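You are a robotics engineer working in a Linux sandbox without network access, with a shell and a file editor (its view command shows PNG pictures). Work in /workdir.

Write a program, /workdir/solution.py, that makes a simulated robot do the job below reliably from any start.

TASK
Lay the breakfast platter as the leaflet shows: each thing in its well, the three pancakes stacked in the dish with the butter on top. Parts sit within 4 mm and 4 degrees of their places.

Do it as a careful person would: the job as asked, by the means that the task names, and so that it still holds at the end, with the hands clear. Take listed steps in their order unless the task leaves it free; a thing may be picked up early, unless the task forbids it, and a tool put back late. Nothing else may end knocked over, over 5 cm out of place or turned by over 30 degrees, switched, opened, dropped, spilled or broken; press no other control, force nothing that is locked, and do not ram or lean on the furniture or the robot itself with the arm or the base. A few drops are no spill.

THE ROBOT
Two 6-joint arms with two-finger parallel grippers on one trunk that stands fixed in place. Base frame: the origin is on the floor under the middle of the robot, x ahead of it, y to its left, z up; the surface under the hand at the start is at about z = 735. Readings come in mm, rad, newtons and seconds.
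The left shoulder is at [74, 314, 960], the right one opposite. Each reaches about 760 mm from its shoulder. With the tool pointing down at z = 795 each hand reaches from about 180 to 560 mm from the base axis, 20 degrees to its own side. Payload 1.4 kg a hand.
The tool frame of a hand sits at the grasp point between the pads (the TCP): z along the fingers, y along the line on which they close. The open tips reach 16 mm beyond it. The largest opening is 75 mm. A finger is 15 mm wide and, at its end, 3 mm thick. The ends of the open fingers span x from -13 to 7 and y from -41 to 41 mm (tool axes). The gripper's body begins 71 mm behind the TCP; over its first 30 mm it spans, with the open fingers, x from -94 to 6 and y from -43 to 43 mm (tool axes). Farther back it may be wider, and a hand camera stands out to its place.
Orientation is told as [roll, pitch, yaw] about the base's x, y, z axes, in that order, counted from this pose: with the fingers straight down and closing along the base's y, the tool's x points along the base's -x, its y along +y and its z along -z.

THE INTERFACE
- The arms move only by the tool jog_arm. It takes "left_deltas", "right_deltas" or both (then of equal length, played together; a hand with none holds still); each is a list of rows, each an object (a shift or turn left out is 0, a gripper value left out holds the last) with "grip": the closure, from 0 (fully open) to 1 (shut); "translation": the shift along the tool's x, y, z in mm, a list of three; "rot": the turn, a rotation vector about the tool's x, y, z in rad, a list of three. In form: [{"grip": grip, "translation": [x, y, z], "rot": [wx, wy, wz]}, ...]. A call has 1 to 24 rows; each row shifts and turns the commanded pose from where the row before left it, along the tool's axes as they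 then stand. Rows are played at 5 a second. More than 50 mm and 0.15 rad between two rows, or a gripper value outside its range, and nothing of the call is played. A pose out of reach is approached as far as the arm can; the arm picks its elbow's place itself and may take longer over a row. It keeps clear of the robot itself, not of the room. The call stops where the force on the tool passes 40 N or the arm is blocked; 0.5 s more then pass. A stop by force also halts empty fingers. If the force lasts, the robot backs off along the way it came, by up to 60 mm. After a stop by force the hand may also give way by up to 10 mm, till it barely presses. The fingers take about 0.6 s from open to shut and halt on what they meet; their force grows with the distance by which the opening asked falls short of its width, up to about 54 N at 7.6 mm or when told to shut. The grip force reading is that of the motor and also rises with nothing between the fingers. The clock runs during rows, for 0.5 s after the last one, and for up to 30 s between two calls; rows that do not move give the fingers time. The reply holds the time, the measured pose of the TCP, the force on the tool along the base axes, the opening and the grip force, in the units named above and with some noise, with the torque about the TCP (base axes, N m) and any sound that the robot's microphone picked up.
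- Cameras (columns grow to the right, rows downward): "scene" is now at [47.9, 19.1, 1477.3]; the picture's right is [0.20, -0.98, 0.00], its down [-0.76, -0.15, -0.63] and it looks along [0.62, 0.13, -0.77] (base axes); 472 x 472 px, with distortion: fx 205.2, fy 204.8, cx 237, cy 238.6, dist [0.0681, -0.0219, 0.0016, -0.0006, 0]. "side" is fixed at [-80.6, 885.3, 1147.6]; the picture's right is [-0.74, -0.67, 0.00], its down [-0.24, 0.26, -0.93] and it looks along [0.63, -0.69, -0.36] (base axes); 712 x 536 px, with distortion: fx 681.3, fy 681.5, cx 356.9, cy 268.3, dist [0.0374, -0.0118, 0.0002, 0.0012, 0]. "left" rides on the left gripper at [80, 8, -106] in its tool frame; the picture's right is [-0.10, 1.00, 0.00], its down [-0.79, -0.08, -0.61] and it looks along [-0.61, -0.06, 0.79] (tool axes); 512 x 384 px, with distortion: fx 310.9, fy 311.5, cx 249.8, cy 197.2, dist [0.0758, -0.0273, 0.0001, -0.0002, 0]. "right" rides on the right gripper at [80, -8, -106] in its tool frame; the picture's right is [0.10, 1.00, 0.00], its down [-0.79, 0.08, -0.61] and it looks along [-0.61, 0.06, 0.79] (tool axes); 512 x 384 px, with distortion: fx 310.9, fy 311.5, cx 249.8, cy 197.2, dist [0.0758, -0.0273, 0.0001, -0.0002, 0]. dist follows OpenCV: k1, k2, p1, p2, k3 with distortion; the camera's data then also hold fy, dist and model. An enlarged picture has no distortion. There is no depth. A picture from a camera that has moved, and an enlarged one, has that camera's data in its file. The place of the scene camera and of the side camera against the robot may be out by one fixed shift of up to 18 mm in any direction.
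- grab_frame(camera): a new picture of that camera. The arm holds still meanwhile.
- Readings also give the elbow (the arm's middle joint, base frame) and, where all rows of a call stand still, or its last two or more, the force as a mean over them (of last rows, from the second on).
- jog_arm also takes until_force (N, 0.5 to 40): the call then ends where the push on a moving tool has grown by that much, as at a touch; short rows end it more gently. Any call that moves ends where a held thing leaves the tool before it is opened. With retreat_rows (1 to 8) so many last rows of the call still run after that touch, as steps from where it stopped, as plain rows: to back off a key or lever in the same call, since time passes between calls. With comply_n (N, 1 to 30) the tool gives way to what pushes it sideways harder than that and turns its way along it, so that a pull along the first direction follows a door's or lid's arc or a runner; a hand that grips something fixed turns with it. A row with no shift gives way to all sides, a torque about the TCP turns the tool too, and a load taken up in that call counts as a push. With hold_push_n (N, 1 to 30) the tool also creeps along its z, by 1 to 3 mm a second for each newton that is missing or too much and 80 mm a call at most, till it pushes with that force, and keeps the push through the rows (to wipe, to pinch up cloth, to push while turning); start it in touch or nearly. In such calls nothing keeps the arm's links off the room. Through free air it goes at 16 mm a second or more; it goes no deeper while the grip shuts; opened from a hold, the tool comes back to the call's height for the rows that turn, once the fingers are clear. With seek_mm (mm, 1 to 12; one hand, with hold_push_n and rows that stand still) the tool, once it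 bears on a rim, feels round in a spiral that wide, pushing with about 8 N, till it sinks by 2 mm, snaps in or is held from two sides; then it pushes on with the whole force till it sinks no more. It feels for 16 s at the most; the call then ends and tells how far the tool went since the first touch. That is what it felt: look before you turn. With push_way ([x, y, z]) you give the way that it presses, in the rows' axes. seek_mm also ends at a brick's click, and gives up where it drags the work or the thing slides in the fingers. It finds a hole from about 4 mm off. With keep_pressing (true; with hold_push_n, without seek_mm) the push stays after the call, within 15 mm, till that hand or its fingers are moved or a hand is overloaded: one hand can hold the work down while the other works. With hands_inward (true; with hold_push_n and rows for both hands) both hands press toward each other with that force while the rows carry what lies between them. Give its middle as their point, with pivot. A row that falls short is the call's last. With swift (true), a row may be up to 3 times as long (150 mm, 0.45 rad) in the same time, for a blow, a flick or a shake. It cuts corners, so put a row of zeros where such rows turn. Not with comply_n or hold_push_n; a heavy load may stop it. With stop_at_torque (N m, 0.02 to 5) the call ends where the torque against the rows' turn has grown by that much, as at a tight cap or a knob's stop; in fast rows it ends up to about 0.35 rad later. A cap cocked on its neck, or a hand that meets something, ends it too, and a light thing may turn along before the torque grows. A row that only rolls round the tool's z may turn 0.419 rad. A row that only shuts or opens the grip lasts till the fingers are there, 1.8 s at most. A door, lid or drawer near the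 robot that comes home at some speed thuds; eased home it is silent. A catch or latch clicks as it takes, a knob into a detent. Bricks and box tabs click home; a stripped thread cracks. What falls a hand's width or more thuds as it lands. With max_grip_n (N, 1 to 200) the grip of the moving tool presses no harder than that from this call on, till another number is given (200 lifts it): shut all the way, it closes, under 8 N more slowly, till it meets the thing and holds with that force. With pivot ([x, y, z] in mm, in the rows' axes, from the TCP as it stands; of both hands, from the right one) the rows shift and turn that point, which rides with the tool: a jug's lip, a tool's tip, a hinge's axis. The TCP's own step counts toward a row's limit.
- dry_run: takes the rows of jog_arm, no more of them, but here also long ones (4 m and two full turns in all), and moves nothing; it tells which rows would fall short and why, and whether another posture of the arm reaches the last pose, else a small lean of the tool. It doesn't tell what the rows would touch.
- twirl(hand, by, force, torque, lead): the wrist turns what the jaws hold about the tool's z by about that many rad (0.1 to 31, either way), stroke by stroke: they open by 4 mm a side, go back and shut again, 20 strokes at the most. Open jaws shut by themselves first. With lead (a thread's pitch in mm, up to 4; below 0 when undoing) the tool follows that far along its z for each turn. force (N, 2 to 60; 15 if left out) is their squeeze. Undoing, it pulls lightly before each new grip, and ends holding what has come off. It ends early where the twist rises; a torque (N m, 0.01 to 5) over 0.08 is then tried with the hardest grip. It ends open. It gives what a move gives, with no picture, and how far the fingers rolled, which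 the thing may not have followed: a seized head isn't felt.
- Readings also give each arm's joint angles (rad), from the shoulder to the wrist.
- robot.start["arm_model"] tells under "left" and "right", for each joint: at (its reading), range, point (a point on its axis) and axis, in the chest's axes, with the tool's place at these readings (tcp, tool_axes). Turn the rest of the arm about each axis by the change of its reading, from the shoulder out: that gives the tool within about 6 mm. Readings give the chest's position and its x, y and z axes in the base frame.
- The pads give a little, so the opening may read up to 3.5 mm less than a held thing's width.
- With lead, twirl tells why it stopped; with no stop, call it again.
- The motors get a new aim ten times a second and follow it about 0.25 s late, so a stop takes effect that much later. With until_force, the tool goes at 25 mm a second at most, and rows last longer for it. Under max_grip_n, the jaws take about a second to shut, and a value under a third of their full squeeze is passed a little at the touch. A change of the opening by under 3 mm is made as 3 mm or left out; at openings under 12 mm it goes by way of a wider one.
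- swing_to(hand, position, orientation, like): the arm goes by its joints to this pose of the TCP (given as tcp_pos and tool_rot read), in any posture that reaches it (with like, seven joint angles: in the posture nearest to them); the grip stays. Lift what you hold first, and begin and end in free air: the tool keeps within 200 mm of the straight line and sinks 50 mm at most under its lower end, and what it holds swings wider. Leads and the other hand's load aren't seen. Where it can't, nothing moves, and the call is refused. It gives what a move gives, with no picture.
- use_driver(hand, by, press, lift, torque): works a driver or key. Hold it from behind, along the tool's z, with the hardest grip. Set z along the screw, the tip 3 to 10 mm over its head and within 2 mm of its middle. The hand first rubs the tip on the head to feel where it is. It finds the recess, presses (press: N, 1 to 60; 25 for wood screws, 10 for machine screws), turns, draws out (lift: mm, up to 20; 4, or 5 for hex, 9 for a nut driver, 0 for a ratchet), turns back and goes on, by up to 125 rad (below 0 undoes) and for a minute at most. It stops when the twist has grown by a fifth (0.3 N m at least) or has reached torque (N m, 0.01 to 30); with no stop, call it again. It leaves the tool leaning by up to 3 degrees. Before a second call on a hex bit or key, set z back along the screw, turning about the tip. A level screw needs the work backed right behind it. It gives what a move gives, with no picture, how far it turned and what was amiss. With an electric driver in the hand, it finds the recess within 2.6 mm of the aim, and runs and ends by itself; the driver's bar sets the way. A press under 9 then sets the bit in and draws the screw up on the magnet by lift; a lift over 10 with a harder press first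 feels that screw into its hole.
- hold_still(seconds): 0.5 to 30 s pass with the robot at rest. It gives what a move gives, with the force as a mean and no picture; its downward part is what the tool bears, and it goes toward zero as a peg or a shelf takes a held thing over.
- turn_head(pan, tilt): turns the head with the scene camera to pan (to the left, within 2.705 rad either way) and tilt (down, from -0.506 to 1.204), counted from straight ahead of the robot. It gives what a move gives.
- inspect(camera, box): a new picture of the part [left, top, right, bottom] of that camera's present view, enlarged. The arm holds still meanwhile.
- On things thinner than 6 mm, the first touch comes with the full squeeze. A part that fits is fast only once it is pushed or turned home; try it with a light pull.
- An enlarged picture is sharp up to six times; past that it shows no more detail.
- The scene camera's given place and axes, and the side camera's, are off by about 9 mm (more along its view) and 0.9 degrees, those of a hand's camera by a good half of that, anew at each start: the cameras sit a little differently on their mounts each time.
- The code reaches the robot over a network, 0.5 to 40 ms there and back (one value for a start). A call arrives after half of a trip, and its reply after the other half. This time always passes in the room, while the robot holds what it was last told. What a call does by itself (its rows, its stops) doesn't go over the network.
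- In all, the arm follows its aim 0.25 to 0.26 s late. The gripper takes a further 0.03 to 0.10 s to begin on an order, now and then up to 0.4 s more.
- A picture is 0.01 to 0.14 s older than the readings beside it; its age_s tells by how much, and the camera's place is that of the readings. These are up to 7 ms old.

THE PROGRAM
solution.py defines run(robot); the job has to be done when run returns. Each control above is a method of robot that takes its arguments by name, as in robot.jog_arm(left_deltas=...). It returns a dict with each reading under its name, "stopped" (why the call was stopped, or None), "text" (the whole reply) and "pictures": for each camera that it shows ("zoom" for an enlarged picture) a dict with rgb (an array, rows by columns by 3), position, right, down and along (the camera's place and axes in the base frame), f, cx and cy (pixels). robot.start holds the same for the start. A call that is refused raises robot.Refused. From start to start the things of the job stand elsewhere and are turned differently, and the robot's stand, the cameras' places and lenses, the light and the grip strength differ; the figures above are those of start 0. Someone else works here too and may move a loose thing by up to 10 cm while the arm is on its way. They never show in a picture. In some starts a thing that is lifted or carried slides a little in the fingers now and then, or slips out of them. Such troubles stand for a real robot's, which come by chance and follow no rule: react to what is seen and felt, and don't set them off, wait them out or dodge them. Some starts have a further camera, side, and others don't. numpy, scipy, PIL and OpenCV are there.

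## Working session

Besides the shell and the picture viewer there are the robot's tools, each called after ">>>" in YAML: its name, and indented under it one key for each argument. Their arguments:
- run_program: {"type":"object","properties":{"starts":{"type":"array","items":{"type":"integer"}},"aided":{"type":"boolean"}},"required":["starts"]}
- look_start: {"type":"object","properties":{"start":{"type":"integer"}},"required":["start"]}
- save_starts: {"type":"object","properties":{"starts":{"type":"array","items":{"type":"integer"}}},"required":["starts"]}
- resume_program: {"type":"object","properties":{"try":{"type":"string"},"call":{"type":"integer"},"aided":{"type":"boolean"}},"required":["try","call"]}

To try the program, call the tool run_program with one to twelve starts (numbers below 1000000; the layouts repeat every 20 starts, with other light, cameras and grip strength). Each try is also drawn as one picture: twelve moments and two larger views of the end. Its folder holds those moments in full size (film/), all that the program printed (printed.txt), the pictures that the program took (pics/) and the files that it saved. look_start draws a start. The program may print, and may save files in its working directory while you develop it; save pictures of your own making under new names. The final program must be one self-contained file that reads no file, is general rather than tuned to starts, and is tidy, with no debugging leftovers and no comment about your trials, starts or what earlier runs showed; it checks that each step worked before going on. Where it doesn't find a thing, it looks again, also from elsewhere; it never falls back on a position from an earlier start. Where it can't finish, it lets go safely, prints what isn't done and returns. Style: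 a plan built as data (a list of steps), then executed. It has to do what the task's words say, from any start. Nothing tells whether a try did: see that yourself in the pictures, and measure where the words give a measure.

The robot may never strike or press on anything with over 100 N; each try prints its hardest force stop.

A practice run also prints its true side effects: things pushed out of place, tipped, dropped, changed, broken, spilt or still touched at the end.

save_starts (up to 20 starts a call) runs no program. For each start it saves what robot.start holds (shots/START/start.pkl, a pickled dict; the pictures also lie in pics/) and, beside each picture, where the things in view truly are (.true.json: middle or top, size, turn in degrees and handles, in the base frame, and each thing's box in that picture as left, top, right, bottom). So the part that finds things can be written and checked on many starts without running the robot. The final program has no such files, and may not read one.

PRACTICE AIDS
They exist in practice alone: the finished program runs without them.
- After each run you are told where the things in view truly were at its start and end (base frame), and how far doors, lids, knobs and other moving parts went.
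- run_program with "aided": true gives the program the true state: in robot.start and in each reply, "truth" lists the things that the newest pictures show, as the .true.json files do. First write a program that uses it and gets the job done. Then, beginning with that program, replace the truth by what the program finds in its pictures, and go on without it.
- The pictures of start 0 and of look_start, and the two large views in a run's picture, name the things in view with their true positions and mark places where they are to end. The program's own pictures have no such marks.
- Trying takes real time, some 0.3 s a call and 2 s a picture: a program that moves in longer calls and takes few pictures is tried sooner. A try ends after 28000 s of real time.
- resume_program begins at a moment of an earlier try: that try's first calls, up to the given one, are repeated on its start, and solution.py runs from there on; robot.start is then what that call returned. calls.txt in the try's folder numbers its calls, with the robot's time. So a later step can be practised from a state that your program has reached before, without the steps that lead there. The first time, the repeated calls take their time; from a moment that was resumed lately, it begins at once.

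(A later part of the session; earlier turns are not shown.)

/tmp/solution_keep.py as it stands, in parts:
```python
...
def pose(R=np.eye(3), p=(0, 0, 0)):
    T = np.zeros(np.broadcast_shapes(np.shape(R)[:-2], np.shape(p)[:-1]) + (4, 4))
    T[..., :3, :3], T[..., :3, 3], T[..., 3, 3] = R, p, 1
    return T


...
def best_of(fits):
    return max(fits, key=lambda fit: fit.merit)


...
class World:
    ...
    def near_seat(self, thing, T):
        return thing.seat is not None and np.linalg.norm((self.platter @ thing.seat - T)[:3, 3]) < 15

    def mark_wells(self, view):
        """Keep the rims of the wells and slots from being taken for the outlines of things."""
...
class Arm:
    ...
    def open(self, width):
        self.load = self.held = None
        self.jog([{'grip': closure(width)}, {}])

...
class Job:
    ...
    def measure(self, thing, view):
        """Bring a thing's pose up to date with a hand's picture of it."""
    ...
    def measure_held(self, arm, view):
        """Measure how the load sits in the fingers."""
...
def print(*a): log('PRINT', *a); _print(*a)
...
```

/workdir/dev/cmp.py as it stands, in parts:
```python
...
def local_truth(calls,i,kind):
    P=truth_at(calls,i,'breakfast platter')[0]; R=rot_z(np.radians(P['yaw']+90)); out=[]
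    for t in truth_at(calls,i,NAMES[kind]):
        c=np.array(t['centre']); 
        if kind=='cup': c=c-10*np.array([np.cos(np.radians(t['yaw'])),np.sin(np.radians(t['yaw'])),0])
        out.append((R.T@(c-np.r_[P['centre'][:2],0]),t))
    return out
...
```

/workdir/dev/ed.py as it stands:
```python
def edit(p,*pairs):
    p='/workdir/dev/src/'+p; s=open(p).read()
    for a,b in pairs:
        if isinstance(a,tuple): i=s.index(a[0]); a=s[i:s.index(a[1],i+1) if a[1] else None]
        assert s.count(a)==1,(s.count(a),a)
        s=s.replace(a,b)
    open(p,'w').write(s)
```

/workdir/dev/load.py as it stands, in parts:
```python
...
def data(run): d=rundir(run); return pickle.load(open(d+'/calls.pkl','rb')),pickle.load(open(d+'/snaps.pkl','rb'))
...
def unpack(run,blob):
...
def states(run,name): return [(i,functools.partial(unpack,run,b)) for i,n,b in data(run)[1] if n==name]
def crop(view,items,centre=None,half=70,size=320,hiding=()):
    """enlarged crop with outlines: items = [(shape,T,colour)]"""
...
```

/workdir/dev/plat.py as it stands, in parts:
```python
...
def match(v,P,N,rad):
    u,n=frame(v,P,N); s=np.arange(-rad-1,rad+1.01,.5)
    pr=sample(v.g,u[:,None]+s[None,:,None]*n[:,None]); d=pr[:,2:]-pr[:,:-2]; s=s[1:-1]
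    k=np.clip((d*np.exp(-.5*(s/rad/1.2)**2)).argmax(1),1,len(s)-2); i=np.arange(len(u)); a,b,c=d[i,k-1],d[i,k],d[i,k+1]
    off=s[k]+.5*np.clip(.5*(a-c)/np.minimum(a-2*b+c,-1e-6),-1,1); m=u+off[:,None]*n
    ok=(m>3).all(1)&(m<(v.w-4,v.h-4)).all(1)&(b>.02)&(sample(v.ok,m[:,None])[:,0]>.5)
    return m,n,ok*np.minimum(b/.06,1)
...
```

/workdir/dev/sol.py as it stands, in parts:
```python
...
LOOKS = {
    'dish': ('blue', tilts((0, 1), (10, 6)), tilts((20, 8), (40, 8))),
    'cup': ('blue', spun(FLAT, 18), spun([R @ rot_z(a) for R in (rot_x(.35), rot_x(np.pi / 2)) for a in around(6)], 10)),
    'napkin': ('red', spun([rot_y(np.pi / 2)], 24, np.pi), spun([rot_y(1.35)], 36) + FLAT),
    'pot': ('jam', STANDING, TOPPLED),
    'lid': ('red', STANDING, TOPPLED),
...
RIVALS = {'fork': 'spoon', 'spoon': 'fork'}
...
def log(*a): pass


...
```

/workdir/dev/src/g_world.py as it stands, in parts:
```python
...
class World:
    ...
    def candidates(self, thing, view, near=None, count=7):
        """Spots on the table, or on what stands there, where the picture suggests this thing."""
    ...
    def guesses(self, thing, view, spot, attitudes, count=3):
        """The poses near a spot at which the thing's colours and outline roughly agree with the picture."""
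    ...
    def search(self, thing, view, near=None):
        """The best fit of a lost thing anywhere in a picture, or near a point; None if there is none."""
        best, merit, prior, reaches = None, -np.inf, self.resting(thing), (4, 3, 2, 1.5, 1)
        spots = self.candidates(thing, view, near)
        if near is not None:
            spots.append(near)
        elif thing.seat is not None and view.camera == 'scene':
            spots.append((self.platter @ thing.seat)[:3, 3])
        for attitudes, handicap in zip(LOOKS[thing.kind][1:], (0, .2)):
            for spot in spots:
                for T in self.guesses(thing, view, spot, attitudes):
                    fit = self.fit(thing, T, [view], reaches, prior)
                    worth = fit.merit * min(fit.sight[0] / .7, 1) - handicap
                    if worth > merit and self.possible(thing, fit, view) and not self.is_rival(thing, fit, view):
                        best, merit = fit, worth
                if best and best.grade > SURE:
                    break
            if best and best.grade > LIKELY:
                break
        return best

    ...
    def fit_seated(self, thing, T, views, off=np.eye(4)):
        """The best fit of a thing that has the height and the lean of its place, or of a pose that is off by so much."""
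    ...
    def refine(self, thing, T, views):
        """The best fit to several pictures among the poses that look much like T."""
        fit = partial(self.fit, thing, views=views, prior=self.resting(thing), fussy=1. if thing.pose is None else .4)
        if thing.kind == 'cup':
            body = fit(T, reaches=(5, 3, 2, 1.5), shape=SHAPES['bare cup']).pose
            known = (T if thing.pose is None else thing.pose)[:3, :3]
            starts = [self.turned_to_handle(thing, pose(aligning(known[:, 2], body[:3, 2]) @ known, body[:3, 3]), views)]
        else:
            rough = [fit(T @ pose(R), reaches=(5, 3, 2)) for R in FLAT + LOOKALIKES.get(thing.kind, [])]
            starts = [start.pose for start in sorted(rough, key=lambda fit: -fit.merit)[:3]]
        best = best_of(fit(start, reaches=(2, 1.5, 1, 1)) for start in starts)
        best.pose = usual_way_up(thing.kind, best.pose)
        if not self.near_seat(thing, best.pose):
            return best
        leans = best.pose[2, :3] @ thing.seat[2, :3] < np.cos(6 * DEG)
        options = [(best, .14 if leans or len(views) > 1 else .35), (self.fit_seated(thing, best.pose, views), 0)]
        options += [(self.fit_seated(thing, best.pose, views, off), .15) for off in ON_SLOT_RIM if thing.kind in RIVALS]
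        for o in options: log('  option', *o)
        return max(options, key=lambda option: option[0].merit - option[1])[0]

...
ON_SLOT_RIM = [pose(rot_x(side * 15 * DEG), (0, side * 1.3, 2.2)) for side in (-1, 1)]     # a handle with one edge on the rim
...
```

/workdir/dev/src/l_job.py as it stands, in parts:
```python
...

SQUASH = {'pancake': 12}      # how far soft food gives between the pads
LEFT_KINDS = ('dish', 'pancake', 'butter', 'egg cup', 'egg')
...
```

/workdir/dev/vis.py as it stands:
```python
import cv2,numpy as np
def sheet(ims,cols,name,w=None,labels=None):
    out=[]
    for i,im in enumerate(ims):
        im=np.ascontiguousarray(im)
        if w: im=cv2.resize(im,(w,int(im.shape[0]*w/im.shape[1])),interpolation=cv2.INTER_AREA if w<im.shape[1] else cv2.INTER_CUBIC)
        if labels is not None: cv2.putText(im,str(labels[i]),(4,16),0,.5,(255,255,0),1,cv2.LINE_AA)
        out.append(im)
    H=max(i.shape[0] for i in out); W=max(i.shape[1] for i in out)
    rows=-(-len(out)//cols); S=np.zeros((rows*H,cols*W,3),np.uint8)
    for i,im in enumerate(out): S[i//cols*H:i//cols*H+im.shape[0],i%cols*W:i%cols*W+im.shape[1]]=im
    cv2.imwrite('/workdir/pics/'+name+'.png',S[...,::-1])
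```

```bash
cd /workdir/dev; python - <<'E'
from ed import edit
edit('g_world.py',(("        spots = self.candidates(thing, view, near)\n","                    if worth > merit"),'''        spots = [(spot, 0) for spot in self.candidates(thing, view, near)]
        if near is not None:
            spots.append((near, 0))
        elif thing.seat is not None and view.camera == 'scene':
            spots.append(((self.platter @ thing.seat)[:3, 3], .35))
        for attitudes, handicap in zip(LOOKS[thing.kind][1:], (0, .2)):
            for spot, doubt in spots:
                for T in self.guesses(thing, view, spot, attitudes):
                    fit = self.fit(thing, T, [view], reaches, prior)
                    worth = fit.merit * min(fit.sight[0] / .7, 1) - handicap - doubt
'''))
edit('l_job.py',("SQUASH = {'pancake': 12}","SQUASH = {'pancake': 17}"))
E
bash build.sh hook.py snap.py; grep -n "spoon" /workdir/runs/026_start55/log.txt | grep -v confirm | tail -14 | cut -c1-150; export OMP_NUM_THREADS=1; (python sc1.py sa 0 1 2 3 4 5 6 7 8 9 026_44 026_47 > /tmp/sa.txt 2>&1 &); timeout 560 python sc1.py sb 10 11 12 13 14 15 16 17 18 19 026_49 026_55 026_57 026_43 > /tmp/sb.txt 2>&1; cat /tmp/sa.txt /tmp/sb.txt | cut -c1-200
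```

```text
11:[9] spot spoon p[ 269.1 -356.3  750.8] z[ 0. -0.  1.] g0.76 m0.92 s1.00
355:[502] measure spoon p[ 268.6 -356.1  750.3] z[ 0. -0.  1.] g0.90 m0.91,0.88 s1.00,1.00
358:[507] pick spoon right 11.68 False tilt 12.08 open 41.20 miss [-0.7  0.3 -0.7] opening 19.30 29.50
360:[510] held spoon p[ 422.  -233.2  790.8] z[ 0.01 -0.    1.  ] g0.71 m0.71 s0.61 [-0.  -0.  -0.2] [-0.1  0.5  0.1]
366:[522] measure spoon p[ 421.9 -237.7  751.2] z[ 0. -0.  1.] g0.95 m0.95 s1.00
367:[522] error spoon [ 105.2 -154.5   -1.7] 2.03
368:[524] measure spoon p[ 417.8 -240.5  750.8] z[-0.  0.  1.] g0.65 m0.43,0.95 s1.00,0.72
371:[530] pick spoon right 8.39 True tilt 8.03 open 26.90 miss [-0.5 -0.8  0.2] opening 5.00 29.10
373:[533] held spoon p[319.6 -78.6 796.9] z[ 0.03 -0.    1.  ] g0.98 m0.98 s0.43 [ 0.1 -0.1 -0.1] [0.  1.6 0.2]
375:[535] held spoon p[319.5 -82.8 766.4] z[ 0.01 -0.    1.  ] g0.75 m0.75 s0.43 [ 0.2 -0.1 -0.1] [-0.1  0.9 -0.4]
385:[543] measure spoon p[317.7 -83.4 755.2] z[-0.01 -0.26  0.97] g0.88 m0.88 s0.73
391:[546] measure spoon p[312.  -86.3 755.2] z[-0.01 -0.26  0.97] g0.93 m0.93 s1.00
397:[550] measure spoon p[312.1 -86.7 753.3] z[-0. -0.  1.] g0.78 m0.80,0.77 s1.00,1.00
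398:[550] error spoon [ 1.  -0.8  0.4] 0.54
0 27s 
1 11s 
2 25s 
3 20s 
4 22s pancake d0 tilt 1/0 g0.22 con0.15; butter d1 tilt 2/0 g0.20 con0.21
5 19s 
6 16s egg d19 tilt 95/0 g0.87 con0.39 BAD
7 15s butter LOST 0.28
8 36s cup d10 tilt 0/0 g0.59 con0.40
9 32s 
026_44 16s butter d5 tilt 27/0 g0.93 con0.38 BAD
026_47 34s butter LOST 0.34
10 32s cup d10 tilt 0/0 g0.58 con0.42; spoon LOST 0.33; egg d18 tilt 110/0 g0.90 con0.43 BAD
11 16s 
12 13s 
13 12s 
14 16s 
15 19s 
16 20s 
17 16s 
18 23s 
19 27s egg d17 tilt 91/0 g0.83 con0.44 BAD
026_49 44s cup d9 tilt 0/0 g0.58 con0.37; napkin d2 tilt 90/0 g0.58 con0.34
026_55 33s 
026_57 31s 
026_43 29s 
```

```bash
cd /workdir/dev; sed -n 368,398p /workdir/runs/026_start55/log.txt | cut -c1-150; cat > t55b.py <<'E'
from load import *
from cmp import local_truth
run='026_55'
ims=[];lab=[]
calls=data(run)[0][1]
for name,ii in (('measure',(522,524,543,546,550)),('measure_held',(533,535))):
  for i,f in states(run,name):
    if i in ii:
        job,(t,v)=f(); w=job.world
        if name=='measure':
            for u in t.views: w.mark_wells(u)
            job.measure(t,v)
        else: job.measure_held(t,v); t=t.load
        P=w.platter; c,tr=local_truth(calls,i,'spoon')[0]; print(i,P[:3,:3].T@(t.pose[:3,3]-np.r_[P[:2,3],0]),c,tr['tilt'],tr['yaw'])
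        ims.append(crop(v,[(t.shape,t.pose,(0,255,0))],half=90,size=500)); lab.append('%d %s'%(i,t.kind))
vis.sheet(ims[1:],3,'t55',w=500,labels=lab[1:])
E
python t55b.py
```

```text
[524] measure spoon p[ 417.8 -240.5  750.8] z[-0.  0.  1.] g0.65 m0.43,0.95 s1.00,0.72
[526] settle 1 False -1.33
[528] settle 1 False 0.18
[530] pick spoon right 8.39 True tilt 8.03 open 26.90 miss [-0.5 -0.8  0.2] opening 5.00 29.10
[533] anchor [-3.7 -2.9 -1.1] [-0.1  0.  -0. ]
[533] held spoon p[319.6 -78.6 796.9] z[ 0.03 -0.    1.  ] g0.98 m0.98 s0.43 [ 0.1 -0.1 -0.1] [0.  1.6 0.2]
[535] anchor [-0.9  0.6  0.5] [-0. -0. -0.]
[535] held spoon p[319.5 -82.8 766.4] z[ 0.01 -0.    1.  ] g0.75 m0.75 s0.43 [ 0.2 -0.1 -0.1] [-0.1  0.9 -0.4]
[538] settle 3 True -5.66
[538] above [-0.6  0.   0. ]
[539] down [-0.7 -0.6 -0.7] 1.00
[540] opened 16 [-0.5  0.9  0.3]
[543] anchor [ 0.  -0.6  0.3] [ 0. -0.  0.]
[543]   option p[318.5 -83.6 754. ] z[-0.01 -0.09  1.  ] g0.82 m0.82 s0.74 0.35
[543]   option p[319.2 -83.8 752.9] z[-0. -0.  1.] g0.69 m0.69 s0.74 0
[543]   option p[315.6 -84.4 755.1] z[0.01 0.26 0.97] g0.69 m0.69 s0.72 0.15
[543]   option p[317.7 -83.4 755.2] z[-0.01 -0.26  0.97] g0.88 m0.88 s0.73 0.15
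[543] measure spoon p[317.7 -83.4 755.2] z[-0.01 -0.26  0.97] g0.88 m0.88 s0.73
[546] anchor [-5.4 -2.8 -0.1] [-0.   0.  -0.1]
[546]   option p[313.7 -87.2 759.5] z[-0.03 -0.04  1.  ] g0.86 m0.86 s1.00 0.35
[546]   option p[311.5 -85.4 753. ] z[0. 0. 1.] g0.74 m0.74 s1.00 0
[546]   option p[312.3 -85.5 755.1] z[0.02 0.26 0.97] g0.66 m0.66 s1.00 0.15
[546]   option p[312.  -86.3 755.2] z[-0.01 -0.26  0.97] g0.93 m0.93 s1.00 0.15
[546] measure spoon p[312.  -86.3 755.2] z[-0.01 -0.26  0.97] g0.93 m0.93 s1.00
[550] anchor [ 1.1 -1.  -0.2] [-0.  0.  0.]
[550]   option p[312.2 -86.2 755.1] z[-0.02 -0.17  0.99] g0.87 m0.82,0.91 s1.00,1.00 0.14
[550]   option p[312.1 -86.7 753.3] z[-0. -0.  1.] g0.78 m0.80,0.77 s1.00,1.00 0
[550]   option p[311.9 -86.3 755.2] z[0.01 0.26 0.97] g0.67 m0.67,0.66 s1.00,1.00 0.15
[550]   option p[312.2 -86.1 755.2] z[-0.01 -0.26  0.97] g0.88 m0.85,0.90 s1.00,1.00 0.15
[550] measure spoon p[312.1 -86.7 753.3] z[-0. -0.  1.] g0.78 m0.80,0.77 s1.00,1.00
[550] error spoon [ 1.  -0.8  0.4] 0.54
522 [  81.47 -239.57  751.2 ] [  82.4  -239.27  751.  ] 0 -90.0
524 [  77.44 -242.47  750.78] [  82.4  -239.27  751.  ] 0 -90.0
543 [-26.93 -88.18 755.16] [-26.95 -87.99 755.  ] 14 -93.0
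546 [-27.   -88.33 755.16] [-26.95 -87.99 755.  ] 14 -93.0
550 [-26.94 -88.74 753.34] [-26.95 -87.99 755.  ] 14 -93.0
533 [-25.23 -83.29 796.91] [-24.09 -83.89 796.  ] 0 -91.0
535 [-25.14 -87.53 766.41] [-23.98 -86.89 765.  ] 2 -92.0
```

View /workdir/pics/t55.png

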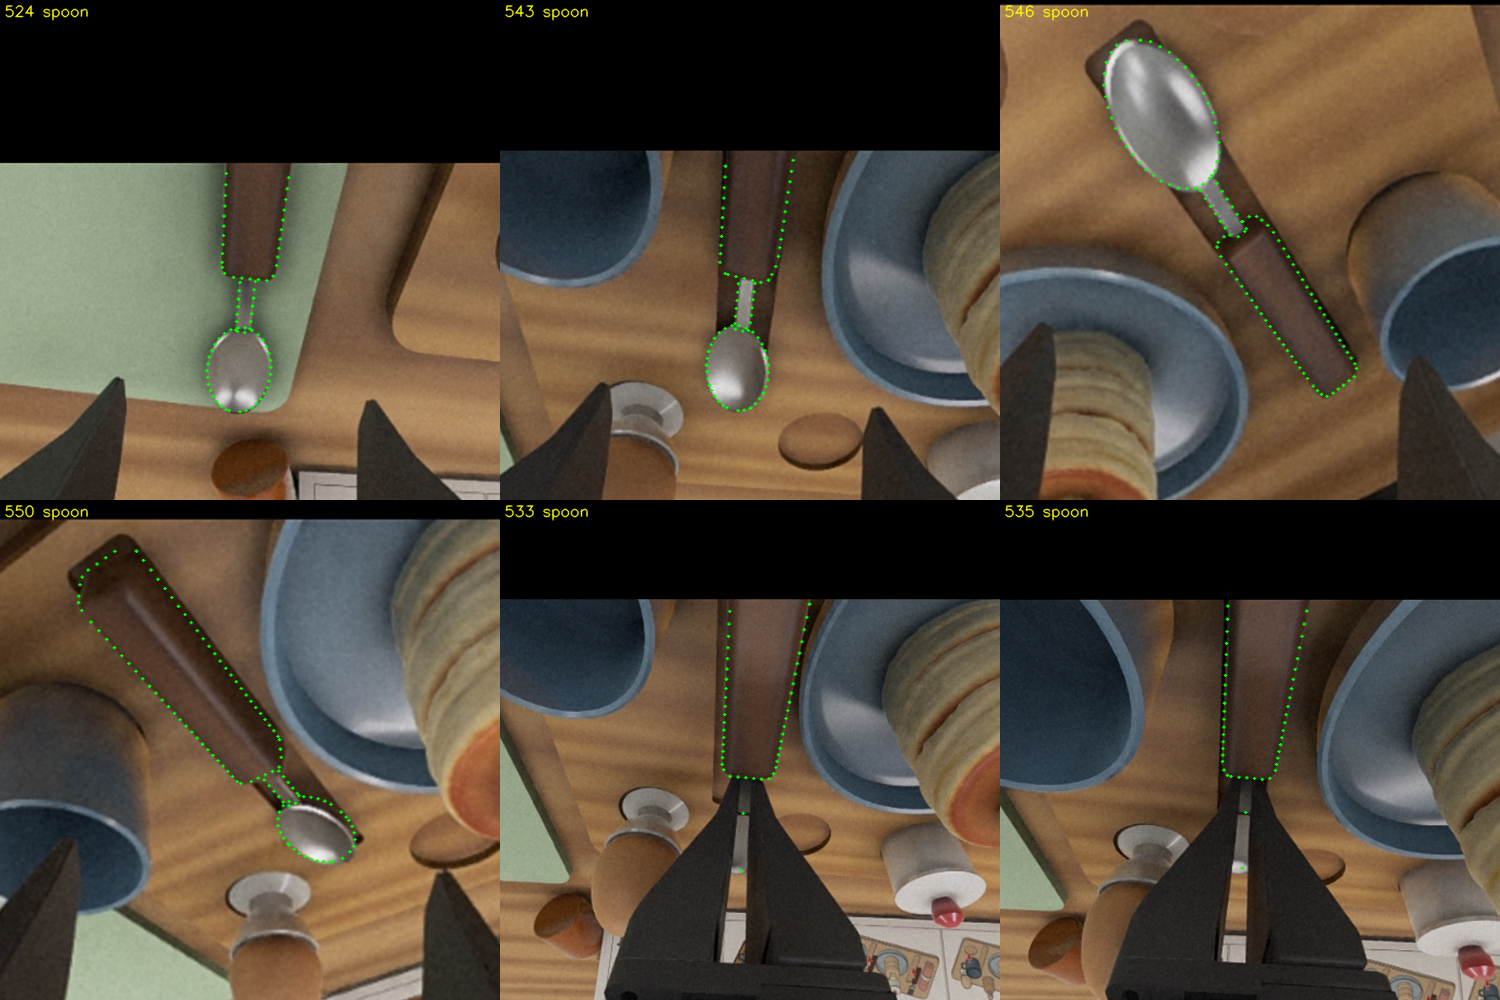

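```bash
cd /workdir/dev; cat > op3.py <<'E'
from load import *
from cmp import local_truth
import re
rows=[]
for d in sorted(sum([glob.glob(f'/workdir/runs/{a}_*') for a in sys.argv[1:]],[])):
    run=d.split('/')[-1].replace('start','')
    try: (start,calls),snaps=data(run)
    except Exception: continue
    if not any(c[2].get('truth') for c in calls[:20]): continue
    idx={int(m[1]) for l in open(d+'/log.txt') for m in [re.match(r'\[(\d+)\] measure (fork|spoon)',l)] if m}
    for i,name,b in snaps:
        if name!='measure' or i not in idx: continue
        try: job,(t,v)=unpack(run,b)
        except Exception as e: break
        w=job.world
        if t.kind not in RIVALS or not w.near_seat(t,t.pose): continue
        c,tr=local_truth(calls,i,t.kind)[0]
        if np.linalg.norm(c[:2]-t.seat[:2,3])>10: continue
        for u in t.views: w.mark_wells(u)
        O=[]; sol.log=lambda *a: O.append(a[1]) if 'option' in a[0] else None
        try: job.measure(t,v)
        except Trouble: continue
        if len(O)<4: continue
        free,seat,r1,r2=O[-4:]; rolled=best_of([r1,r2])
        print(run,i,t.kind,'views',len(t.views),'true t%d z%.0f'%(tr['tilt'],c[2]),'free %.2f'%(free.merit-seat.merit),'rolled %.2f'%(rolled.merit-seat.merit),'seat %.2f'%seat.merit,'dc %.2f'%((rolled.contrast-seat.contrast)/seat.contrast),flush=True)
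E
export OMP_NUM_THREADS=1; (python op3.py 025 022 > /tmp/oa.txt 2>&1 &); timeout 570 python op3.py 026 024 023 > /tmp/ob.txt 2>&1; sleep 5; cat /tmp/oa.txt /tmp/ob.txt > /tmp/o.txt; wc -l /tmp/o.txt; echo ROLLED; grep -v "true t[0-3] " /tmp/o.txt | cut -c1-100 | head -50; echo SEATED; for n in 1 2 3; do echo views $n $(grep "true t[0-3] " /tmp/o.txt | grep "views $n" | awk '{print $12}' | sort -gr | head -14); echo free $(grep "true t[0-3] " /tmp/o.txt | grep "views $n" | awk '{print $10}' | sort -gr | head -14); grep "true t[0-3] " /tmp/o.txt | grep -c "views $n"; done
```

```text
164 /tmp/o.txt
ROLLED
025_12 570 spoon views 1 true t15 z755 free 0.19 rolled 0.15 seat 0.88 dc 0.15
025_12 573 spoon views 2 true t15 z755 free 0.19 rolled 0.27 seat 0.80 dc 0.42
025_12 576 spoon views 3 true t15 z755 free 0.22 rolled 0.28 seat 0.78 dc 0.43
025_12 601 spoon views 1 true t15 z755 free 0.31 rolled 0.20 seat 0.83 dc 0.32
025_12 604 spoon views 2 true t15 z755 free 0.12 rolled 0.18 seat 0.86 dc 0.31
025_12 607 spoon views 3 true t15 z755 free 0.14 rolled 0.19 seat 0.83 dc 0.28
025_14 460 spoon views 1 true t4 z753 free -0.01 rolled -0.16 seat 0.99 dc -0.13
025_14 463 spoon views 2 true t4 z753 free 0.02 rolled -0.15 seat 1.09 dc -0.13
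025_14 468 spoon views 3 true t4 z753 free -0.05 rolled -0.17 seat 1.05 dc -0.18
025_8 552 spoon views 1 true t4 z753 free 0.55 rolled 0.15 seat 0.67 dc 0.37
025_8 555 spoon views 2 true t4 z753 free 0.27 rolled 0.07 seat 0.90 dc -0.01
025_8 560 spoon views 1 true t4 z753 free 0.39 rolled -0.04 seat 0.77 dc -0.15
024_4 602 spoon views 1 true t15 z756 free 0.16 rolled 0.21 seat 0.88 dc 0.48
024_4 605 spoon views 2 true t15 z756 free 0.18 rolled 0.16 seat 0.73 dc 0.30
024_4 610 spoon views 3 true t15 z756 free 0.16 rolled 0.16 seat 0.80 dc 0.30
026_55 543 spoon views 1 true t14 z755 free 0.17 rolled 0.23 seat 0.89 dc 0.34
026_55 546 spoon views 1 true t14 z755 free 0.16 rolled 0.24 seat 0.93 dc 0.20
026_55 550 spoon views 2 true t14 z755 free 0.10 rolled 0.11 seat 0.97 dc 0.18
SEATED
views 1 0.36 0.18 0.18 0.16 0.16 0.15 0.13 0.11 0.10 0.09 0.09 0.08 0.06 0.05
free 0.44 0.33 0.32 0.31 0.25 0.18 0.15 0.14 0.14 0.14 0.14 0.14 0.14 0.13
73
views 2 0.08 0.02 0.02 0.01 0.01 0.00 -0.01 -0.01 -0.02 -0.03 -0.03 -0.03 -0.03 -0.04
free 0.35 0.33 0.26 0.16 0.15 0.15 0.13 0.13 0.13 0.13 0.12 0.12 0.11 0.11
68
views 3 -0.03 -0.04 -0.13 -0.15 -0.17
free 0.42 0.08 0.05 0.04 0.02
5
```

```bash
cd /workdir/dev; python - <<'E'
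from ed import edit
edit('g_world.py',("options += [(self.fit_seated(thing, best.pose, views, off), .15) for off in ON_SLOT_RIM if thing.kind in RIVALS]",
"""if thing.kind in RIVALS:
            options += [(self.fit_seated(thing, best.pose, views, off), .04 if len(views) > 1 else .15) for off in ON_SLOT_RIM]"""))
E
bash build.sh hook.py snap.py; timeout 200 python smoke.py 2>&1 | tail -3 | cut -c1-200; rm -rf /tmp/src029; cp -r src /tmp/src029; df -h /workdir | tail -1; free -m | head -2
```

```text
  File "/workdir/dev/sol.py", line 2028, in measure
    raise Trouble(f'the {thing.kind} is not where it was')
sol.Trouble: the dish is not where it was
/dev/vda        252G  9.3G   72G  12% /
               total        used        free      shared  buff/cache   available
Mem:            3984         365        2093          13        1765        3618
```

>>> run_program:
  starts: [64,67,69,70,72,74,75,77]
  aided: true

```text
start 64: the program ran to its end; ended at 1336 s after 620 calls; force stops 0; side effects: none; picture: runs/029_start64/film.png
truly, at the start (base frame, mm): breakfast platter middle [365.0, 75.0, 742.0], turned -90.0 degrees; blue pancake dish middle [433.0, 445.0, 756.0], turned -90.0 degrees; mini pancake middle [311.0, 506.0, 755.0], turned 139.0 degrees; mini pancake middle [300.0, 385.0, 755.0], turned -20.0 degrees; mini pancake middle [198.0, 413.0, 755.0], turned -3.0 degrees; butter cube middle [195.0, 308.0, 750.0], turned -170.0 degrees; white egg cup middle [380.0, 305.0, 762.0], turned -102.0 degrees; boiled egg middle [299.0, 272.0, 767.0], turned 45.0 degrees; blue coffee cup middle [454.0, -164.0, 772.0], turned -21.0 degrees; corked syrup cruet middle [580.0, -318.0, 756.0], turned -79.0 degrees; white jam pot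 middle [404.0, -386.0, 761.0], turned -141.0 degrees; jam pot lid middle [309.0, -307.0, 756.0], turned 40.0 degrees; rolled red napkin middle [306.0, -175.0, 759.0], turned -98.0 degrees; dessert fork middle [274.0, -234.0, 751.0], turned -85.0 degrees; egg spoon middle [211.0, -399.0, 751.0], turned 176.0 degrees; green prep board middle [345.0, 403.0, 746.0], turned -90.0 degrees
truly, at the end (base frame, mm): breakfast platter middle [365.0, 75.0, 742.0], turned -90.0 degrees; blue pancake dish middle [324.0, 76.0, 758.0], turned -97.0 degrees; mini pancake middle [324.0, 75.0, 811.0], turned -144.0 degrees; mini pancake middle [324.0, 75.0, 763.0], turned -9.0 degrees; mini pancake middle [322.0, 75.0, 787.0], turned 33.0 degrees; butter cube middle [324.0, 75.0, 830.0], turned -179.0 degrees; white egg cup middle [427.0, -61.0, 764.0], turned -19.0 degrees; boiled egg middle [427.0, -60.0, 800.0], turned 162.0 degrees; blue coffee cup middle [302.0, -76.0, 774.0], turned -90.0 degrees; corked syrup cruet middle [438.0, 33.0, 790.0], turned -144.0 degrees; white jam pot middle [438.0, 114.0, 765.0], turned 9.0 degrees; jam pot lid middle [438.0, 114.0, 792.0], turned 136.0 degrees; rolled red napkin middle [343.0, 221.0, 762.0], turned -90.0 degrees; dessert fork middle [337.0, 167.0, 753.0], turned -90.0 degrees; egg spoon middle [337.0, -13.0, 753.0], turned -90.0 degrees; green prep board middle [345.0, 403.0, 746.0], turned -90.0 degrees
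egg cup: the left arm stopped: stopped in row 7 (left hand): the held thing left the tool; the commanded pose is now the measured one
cup: the right arm stopped: stopped in row 7 (right hand): the held thing left the tool; the commanded pose is now the measured one
The platter is laid.

start 67: the program ran to its end; ended at 1256 s after 579 calls; force stops 0; side effects: none; picture: runs/029_start67/film.png
truly, at the start (base frame, mm): breakfast platter middle [365.0, 75.0, 742.0], turned -90.0 degrees; blue pancake dish middle [458.0, 502.0, 756.0], turned 63.0 degrees; mini pancake middle [316.0, 481.0, 755.0], turned -90.0 degrees; mini pancake middle [316.0, 357.0, 755.0], turned 16.0 degrees; mini pancake middle [225.0, 447.0, 755.0], turned 175.0 degrees; butter cube middle [183.0, 286.0, 747.0], turned -173.0 degrees; white egg cup middle [387.0, 324.0, 762.0], turned -90.0 degrees; boiled egg middle [486.0, 265.0, 758.0], turned 165.0 degrees; blue coffee cup middle [472.0, -213.0, 772.0], turned -85.0 degrees; corked syrup cruet middle [447.0, -371.0, 788.0], turned 130.0 degrees; white jam pot middle [410.0, -297.0, 763.0], turned -180.0 degrees; jam pot lid middle [342.0, -377.0, 755.0], turned -116.0 degrees; rolled red napkin middle [344.0, -157.0, 759.0], turned 76.0 degrees; dessert fork middle [291.0, -221.0, 751.0], turned -91.0 degrees; egg spoon middle [238.0, -318.0, 751.0], turned 24.0 degrees; wooden crank knob middle [460.0, -540.0, 753.0], turned -90.0 degrees
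truly, at the end (base frame, mm): breakfast platter middle [365.0, 75.0, 742.0], turned -90.0 degrees; blue pancake dish middle [326.0, 75.0, 758.0], turned 64.0 degrees; mini pancake middle [324.0, 74.0, 811.0], turned 14.0 degrees; mini pancake middle [325.0, 75.0, 763.0], turned 128.0 degrees; mini pancake middle [324.0, 76.0, 787.0], turned 163.0 degrees; butter cube middle [324.0, 74.0, 830.0], turned -90.0 degrees; white egg cup middle [427.0, -59.0, 764.0], turned 79.0 degrees; boiled egg middle [427.0, -59.0, 800.0], turned -103.0 degrees; blue coffee cup middle [303.0, -76.0, 774.0], turned -89.0 degrees; corked syrup cruet middle [438.0, 33.0, 790.0], turned 26.0 degrees; white jam pot middle [438.0, 114.0, 765.0], turned -69.0 degrees; jam pot lid middle [437.0, 113.0, 792.0], turned 21.0 degrees; rolled red napkin middle [343.0, 223.0, 762.0], turned 90.0 degrees; dessert fork middle [335.0, 170.0, 753.0], turned -90.0 degrees; egg spoon middle [335.0, -13.0, 753.0], turned -89.0 degrees; green prep board middle [354.0, 407.0, 746.0], turned -90.0 degrees
The platter is laid.

start 69: the program ran to its end; ended at 1229 s after 544 calls; force stops 0; side effects: none; picture: runs/029_start69/film.png
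truly, at the start (base frame, mm): breakfast platter middle [406.0, -32.0, 742.0], turned -91.0 degrees; blue pancake dish middle [480.0, 434.0, 755.0], turned -152.0 degrees; mini pancake middle [351.0, 377.0, 755.0], turned -89.0 degrees; mini pancake middle [345.0, 231.0, 755.0], turned 123.0 degrees; mini pancake middle [263.0, 362.0, 755.0], turned 51.0 degrees; butter cube middle [251.0, 203.0, 750.0], turned -27.0 degrees; white egg cup middle [535.0, 195.0, 762.0], turned -97.0 degrees; boiled egg middle [436.0, 276.0, 770.0], turned -176.0 degrees; blue coffee cup middle [511.0, -291.0, 772.0], turned -121.0 degrees; corked syrup cruet middle [626.0, -416.0, 756.0], turned -89.0 degrees; white jam pot middle [488.0, -394.0, 763.0], turned 174.0 degrees; jam pot lid middle [399.0, -456.0, 756.0], turned 157.0 degrees; rolled red napkin middle [336.0, -263.0, 759.0], turned -91.0 degrees; dessert fork middle [335.0, -323.0, 751.0], turned -89.0 degrees; egg spoon middle [334.0, -379.0, 751.0], turned -93.0 degrees; green prep board middle [397.0, -352.0, 739.0], turned -91.0 degrees
truly, at the end (base frame, mm): breakfast platter middle [405.0, -32.0, 742.0], turned -91.0 degrees; blue pancake dish middle [365.0, -33.0, 758.0], turned 82.0 degrees; mini pancake middle [366.0, -31.0, 811.0], turned -8.0 degrees; mini pancake middle [367.0, -33.0, 763.0], turned 135.0 degrees; mini pancake middle [365.0, -32.0, 787.0], turned 114.0 degrees; butter cube middle [364.0, -31.0, 830.0], turned -91.0 degrees; white egg cup middle [466.0, -167.0, 764.0], turned -37.0 degrees; boiled egg middle [466.0, -167.0, 801.0], turned -142.0 degrees; blue coffee cup middle [341.0, -183.0, 774.0], turned -91.0 degrees; corked syrup cruet middle [478.0, -74.0, 790.0], turned 112.0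 degrees; white jam pot middle [479.0, 7.0, 765.0], turned -102.0 degrees; jam pot lid middle [479.0, 6.0, 792.0], turned -10.0 degrees; rolled red napkin middle [388.0, 113.0, 761.0], turned -91.0 degrees; dessert fork middle [377.0, 60.0, 753.0], turned -91.0 degrees; egg spoon middle [376.0, -120.0, 753.0], turned -91.0 degrees; green prep board middle [397.0, -352.0, 739.0], turned -91.0 degrees
The platter is laid.

start 70: the program ran to its end; ended at 1356 s after 616 calls; force stops 0; side effects: none; picture: runs/029_start70/film.png
truly, at the start (base frame, mm): breakfast platter middle [365.0, -25.0, 742.0], turned -90.0 degrees; blue pancake dish middle [488.0, 358.0, 756.0], turned 127.0 degrees; mini pancake middle [315.0, 382.0, 755.0], turned -92.0 degrees; mini pancake middle [313.0, 261.0, 755.0], turned 85.0 degrees; mini pancake middle [215.0, 347.0, 755.0], turned -34.0 degrees; butter cube middle [211.0, 257.0, 750.0], turned -27.0 degrees; white egg cup middle [380.0, 222.0, 762.0], turned -92.0 degrees; boiled egg middle [436.0, 192.0, 770.0], turned -1.0 degrees; blue coffee cup middle [481.0, -297.0, 772.0], turned 178.0 degrees; corked syrup cruet middle [470.0, -443.0, 788.0], turned -144.0 degrees; white jam pot middle [381.0, -488.0, 760.0], turned 6.0 degrees; jam pot lid middle [314.0, -438.0, 756.0], turned -94.0 degrees; rolled red napkin middle [290.0, -250.0, 759.0], turned 95.0 degrees; dessert fork middle [279.0, -322.0, 751.0], turned -92.0 degrees; egg spoon middle [186.0, -468.0, 751.0], turned -178.0 degrees; green prep board middle [339.0, -354.0, 739.0], turned -94.0 degrees
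truly, at the end (base frame, mm): breakfast platter middle [365.0, -25.0, 742.0], turned -90.0 degrees; blue pancake dish middle [324.0, -24.0, 758.0], turned 133.0 degrees; mini pancake middle [324.0, -25.0, 811.0], turned -3.0 degrees; mini pancake middle [324.0, -25.0, 763.0], turned -154.0 degrees; mini pancake middle [325.0, -24.0, 787.0], turned 27.0 degrees; butter cube middle [323.0, -23.0, 830.0], turned 0.0 degrees; white egg cup middle [427.0, -160.0, 764.0], turned 146.0 degrees; boiled egg middle [427.0, -160.0, 801.0], turned 21.0 degrees; blue coffee cup middle [302.0, -176.0, 774.0], turned -90.0 degrees; corked syrup cruet middle [438.0, -68.0, 790.0], turned -107.0 degrees; white jam pot middle [438.0, 14.0, 765.0], turned -125.0 degrees; jam pot lid middle [439.0, 15.0, 792.0], turned 110.0 degrees; rolled red napkin middle [344.0, 120.0, 762.0], turned 89.0 degrees; dessert fork middle [335.0, 67.0, 753.0], turned -90.0 degrees; egg spoon middle [335.0, -114.0, 753.0], turned -90.0 degrees; green prep board middle [339.0, -354.0, 739.0], turned -94.0 degrees
The platter is laid.

start 72: the program ran to its end; ended at 1122 s after 507 calls; force stops 0; side effects: none; picture: runs/029_start72/film.png
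truly, at the start (base frame, mm): breakfast platter middle [365.0, -25.0, 742.0], turned -90.0 degrees; blue pancake dish middle [497.0, 368.0, 756.0], turned 121.0 degrees; mini pancake middle [314.0, 334.0, 755.0], turned -22.0 degrees; mini pancake middle [252.0, 203.0, 755.0], turned 92.0 degrees; mini pancake middle [216.0, 313.0, 755.0], turned -178.0 degrees; butter cube middle [232.0, 435.0, 747.0], turned 166.0 degrees; white egg cup middle [418.0, 232.0, 762.0], turned 173.0 degrees; boiled egg middle [494.0, 186.0, 770.0], turned 21.0 degrees; blue coffee cup middle [456.0, -288.0, 772.0], turned -120.0 degrees; corked syrup cruet middle [428.0, -468.0, 788.0], turned 140.0 degrees; white jam pot middle [241.0, -479.0, 762.0], turned 32.0 degrees; jam pot lid middle [319.0, -466.0, 756.0], turned 149.0 degrees; rolled red napkin middle [329.0, -270.0, 759.0], turned -92.0 degrees; dessert fork middle [281.0, -324.0, 751.0], turned -88.0 degrees; egg spoon middle [281.0, -380.0, 751.0], turned -92.0 degrees; green prep board middle [345.0, 303.0, 746.0], turned -90.0 degrees
truly, at the end (base frame, mm): breakfast platter middle [365.0, -25.0, 742.0], turned -90.0 degrees; blue pancake dish middle [324.0, -25.0, 758.0], turned 122.0 degrees; mini pancake middle [326.0, -26.0, 811.0], turned -32.0 degrees; mini pancake middle [326.0, -26.0, 763.0], turned 95.0 degrees; mini pancake middle [325.0, -26.0, 787.0], turned -104.0 degrees; butter cube middle [326.0, -25.0, 830.0], turned 90.0 degrees; white egg cup middle [426.0, -159.0, 764.0], turned 134.0 degrees; boiled egg middle [426.0, -159.0, 801.0], turned 0.0 degrees; blue coffee cup middle [302.0, -176.0, 774.0], turned -90.0 degrees; corked syrup cruet middle [438.0, -68.0, 790.0], turned 177.0 degrees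; white jam pot middle [438.0, 14.0, 765.0], turned 95.0 degrees; jam pot lid middle [437.0, 14.0, 792.0], turned 162.0 degrees; rolled red napkin middle [344.0, 119.0, 761.0], turned -90.0 degrees; dessert fork middle [337.0, 67.0, 753.0], turned -90.0 degrees; egg spoon middle [336.0, -114.0, 753.0], turned -90.0 degrees; green prep board middle [343.0, -352.0, 739.0], turned -90.0 degrees
The platter is laid.

start 74: the program ran to its end; ended at 1118 s after 515 calls; force stops 0; side effects: none; picture: runs/029_start74/film.png
truly, at the start (base frame, mm): breakfast platter middle [365.0, 25.0, 742.0], turned -90.0 degrees; blue pancake dish middle [459.0, 418.0, 756.0], turned -29.0 degrees; mini pancake middle [307.0, 429.0, 755.0], turned -90.0 degrees; mini pancake middle [252.0, 318.0, 755.0], turned 63.0 degrees; mini pancake middle [196.0, 431.0, 755.0], turned 103.0 degrees; butter cube middle [200.0, 250.0, 750.0], turned -172.0 degrees; white egg cup middle [377.0, 270.0, 762.0], turned -90.0 degrees; boiled egg middle [537.0, 235.0, 755.0], turned 110.0 degrees; blue coffee cup middle [466.0, -245.0, 772.0], turned -122.0 degrees; corked syrup cruet middle [342.0, -417.0, 788.0], turned 111.0 degrees; white jam pot middle [463.0, -424.0, 763.0], turned -157.0 degrees; jam pot lid middle [244.0, -415.0, 756.0], turned -1.0 degrees; rolled red napkin middle [319.0, -211.0, 759.0], turned 89.0 degrees; dessert fork middle [320.0, -281.0, 751.0], turned -88.0 degrees; egg spoon middle [287.0, -330.0, 751.0], turned -94.0 degrees; pump collar middle [460.0, 614.0, 744.0], turned -90.0 degrees
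truly, at the end (base frame, mm): breakfast platter middle [365.0, 25.0, 742.0], turned -90.0 degrees; blue pancake dish middle [324.0, 25.0, 758.0], turned -26.0 degrees; mini pancake middle [323.0, 24.0, 787.0], turned -106.0 degrees; mini pancake middle [324.0, 24.0, 763.0], turned -166.0 degrees; mini pancake middle [325.0, 25.0, 811.0], turned 148.0 degrees; butter cube middle [326.0, 24.0, 830.0], turned 180.0 degrees; white egg cup middle [427.0, -109.0, 764.0], turned -91.0 degrees; boiled egg middle [427.0, -109.0, 800.0], turned 88.0 degrees; blue coffee cup middle [303.0, -126.0, 774.0], turned -88.0 degrees; corked syrup cruet middle [438.0, -18.0, 790.0], turned -135.0 degrees; white jam pot middle [438.0, 65.0, 765.0], turned -61.0 degrees; jam pot lid middle [437.0, 65.0, 792.0], turned 62.0 degrees; rolled red napkin middle [344.0, 171.0, 762.0], turned 90.0 degrees; dessert fork middle [336.0, 117.0, 753.0], turned -90.0 degrees; egg spoon middle [336.0, -63.0, 753.0], turned -90.0 degrees; green prep board middle [345.0, 355.0, 746.0], turned -90.0 degrees
The platter is laid.

start 75: the program ran to its end; ended at 1192 s after 537 calls; force stops 0; side effects: none; picture: runs/029_start75/film.png
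truly, at the start (base frame, mm): breakfast platter middle [353.0, -29.0, 742.0], turned -92.0 degrees; blue pancake dish middle [471.0, 422.0, 756.0], turned -134.0 degrees; mini pancake middle [308.0, 374.0, 755.0], turned -92.0 degrees; mini pancake middle [298.0, 283.0, 755.0], turned -22.0 degrees; mini pancake middle [195.0, 197.0, 755.0], turned 88.0 degrees; butter cube middle [235.0, 428.0, 749.0], turned 44.0 degrees; white egg cup middle [387.0, 281.0, 762.0], turned 37.0 degrees; boiled egg middle [275.0, 174.0, 767.0], turned -107.0 degrees; blue coffee cup middle [456.0, -301.0, 772.0], turned -122.0 degrees; corked syrup cruet middle [570.0, -398.0, 756.0], turned -96.0 degrees; white jam pot middle [426.0, -420.0, 763.0], turned -175.0 degrees; jam pot lid middle [227.0, -457.0, 756.0], turned -113.0 degrees; rolled red napkin middle [282.0, -270.0, 759.0], turned -92.0 degrees; dessert fork middle [280.0, -330.0, 751.0], turned -90.0 degrees; egg spoon middle [278.0, -386.0, 751.0], turned -94.0 degrees; green prep board middle [341.0, -360.0, 739.0], turned -92.0 degrees
truly, at the end (base frame, mm): breakfast platter middle [353.0, -29.0, 742.0], turned -92.0 degrees; blue pancake dish middle [312.0, -27.0, 758.0], turned -44.0 degrees; mini pancake middle [312.0, -28.0, 811.0], turned -7.0 degrees; mini pancake middle [314.0, -27.0, 787.0], turned 109.0 degrees; mini pancake middle [314.0, -27.0, 763.0], turned 96.0 degrees; butter cube middle [313.0, -27.0, 830.0], turned 89.0 degrees; white egg cup middle [410.0, -165.0, 764.0], turned -65.0 degrees; boiled egg middle [410.0, -165.0, 801.0], turned 104.0 degrees; blue coffee cup middle [285.0, -179.0, 774.0], turned -91.0 degrees; corked syrup cruet middle [424.0, -74.0, 790.0], turned -128.0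 degrees; white jam pot middle [427.0, 7.0, 765.0], turned -6.0 degrees; jam pot lid middle [426.0, 7.0, 792.0], turned -26.0 degrees; rolled red napkin middle [339.0, 116.0, 762.0], turned -92.0 degrees; dessert fork middle [327.0, 63.0, 753.0], turned -92.0 degrees; egg spoon middle [322.0, -116.0, 753.0], turned -92.0 degrees; green prep board middle [341.0, -360.0, 739.0], turned -92.0 degrees
The platter is laid.

start 77: the program ran to its end; ended at 1535 s after 681 calls; force stops 0; side effects: none; picture: runs/029_start77/film.png
truly, at the start (base frame, mm): breakfast platter middle [446.0, 74.0, 742.0], turned -90.0 degrees; blue pancake dish middle [598.0, 478.0, 756.0], turned -105.0 degrees; mini pancake middle [423.0, 533.0, 754.0], turned -79.0 degrees; mini pancake middle [419.0, 354.0, 755.0], turned 66.0 degrees; mini pancake middle [313.0, 531.0, 754.0], turned 45.0 degrees; butter cube middle [308.0, 347.0, 750.0], turned 9.0 degrees; white egg cup middle [503.0, 348.0, 762.0], turned 175.0 degrees; boiled egg middle [605.0, 244.0, 755.0], turned 34.0 degrees; blue coffee cup middle [591.0, -203.0, 772.0], turned -174.0 degrees; corked syrup cruet middle [604.0, -342.0, 788.0], turned 53.0 degrees; white jam pot middle [508.0, -262.0, 763.0], turned 81.0 degrees; jam pot lid middle [418.0, -370.0, 756.0], turned -60.0 degrees; rolled red napkin middle [383.0, -165.0, 759.0], turned -90.0 degrees; dessert fork middle [383.0, -225.0, 751.0], turned -88.0 degrees; egg spoon middle [383.0, -281.0, 751.0], turned -92.0 degrees; green prep board middle [440.0, 409.0, 746.0], turned -89.0 degrees
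truly, at the end (base frame, mm): breakfast platter middle [446.0, 74.0, 742.0], turned -90.0 degrees; blue pancake dish middle [406.0, 75.0, 758.0], turned 18.0 degrees; mini pancake middle [405.0, 73.0, 787.0], turned 45.0 degrees; mini pancake middle [405.0, 75.0, 763.0], turned 78.0 degrees; mini pancake middle [405.0, 74.0, 811.0], turned -177.0 degrees; butter cube middle [405.0, 74.0, 830.0], turned 0.0 degrees; white egg cup middle [507.0, -60.0, 764.0], turned -151.0 degrees; boiled egg middle [507.0, -60.0, 801.0], turned 42.0 degrees; blue coffee cup middle [384.0, -78.0, 774.0], turned -90.0 degrees; corked syrup cruet middle [519.0, 32.0, 790.0], turned 47.0 degrees; white jam pot middle [519.0, 114.0, 765.0], turned 172.0 degrees; jam pot lid middle [518.0, 114.0, 792.0], turned 79.0 degrees; rolled red napkin middle [425.0, 221.0, 762.0], turned -90.0 degrees; dessert fork middle [416.0, 167.0, 753.0], turned -90.0 degrees; egg spoon middle [417.0, -13.0, 753.0], turned -90.0 degrees; green prep board middle [440.0, 409.0, 746.0], turned -89.0 degrees
The platter is laid.
```

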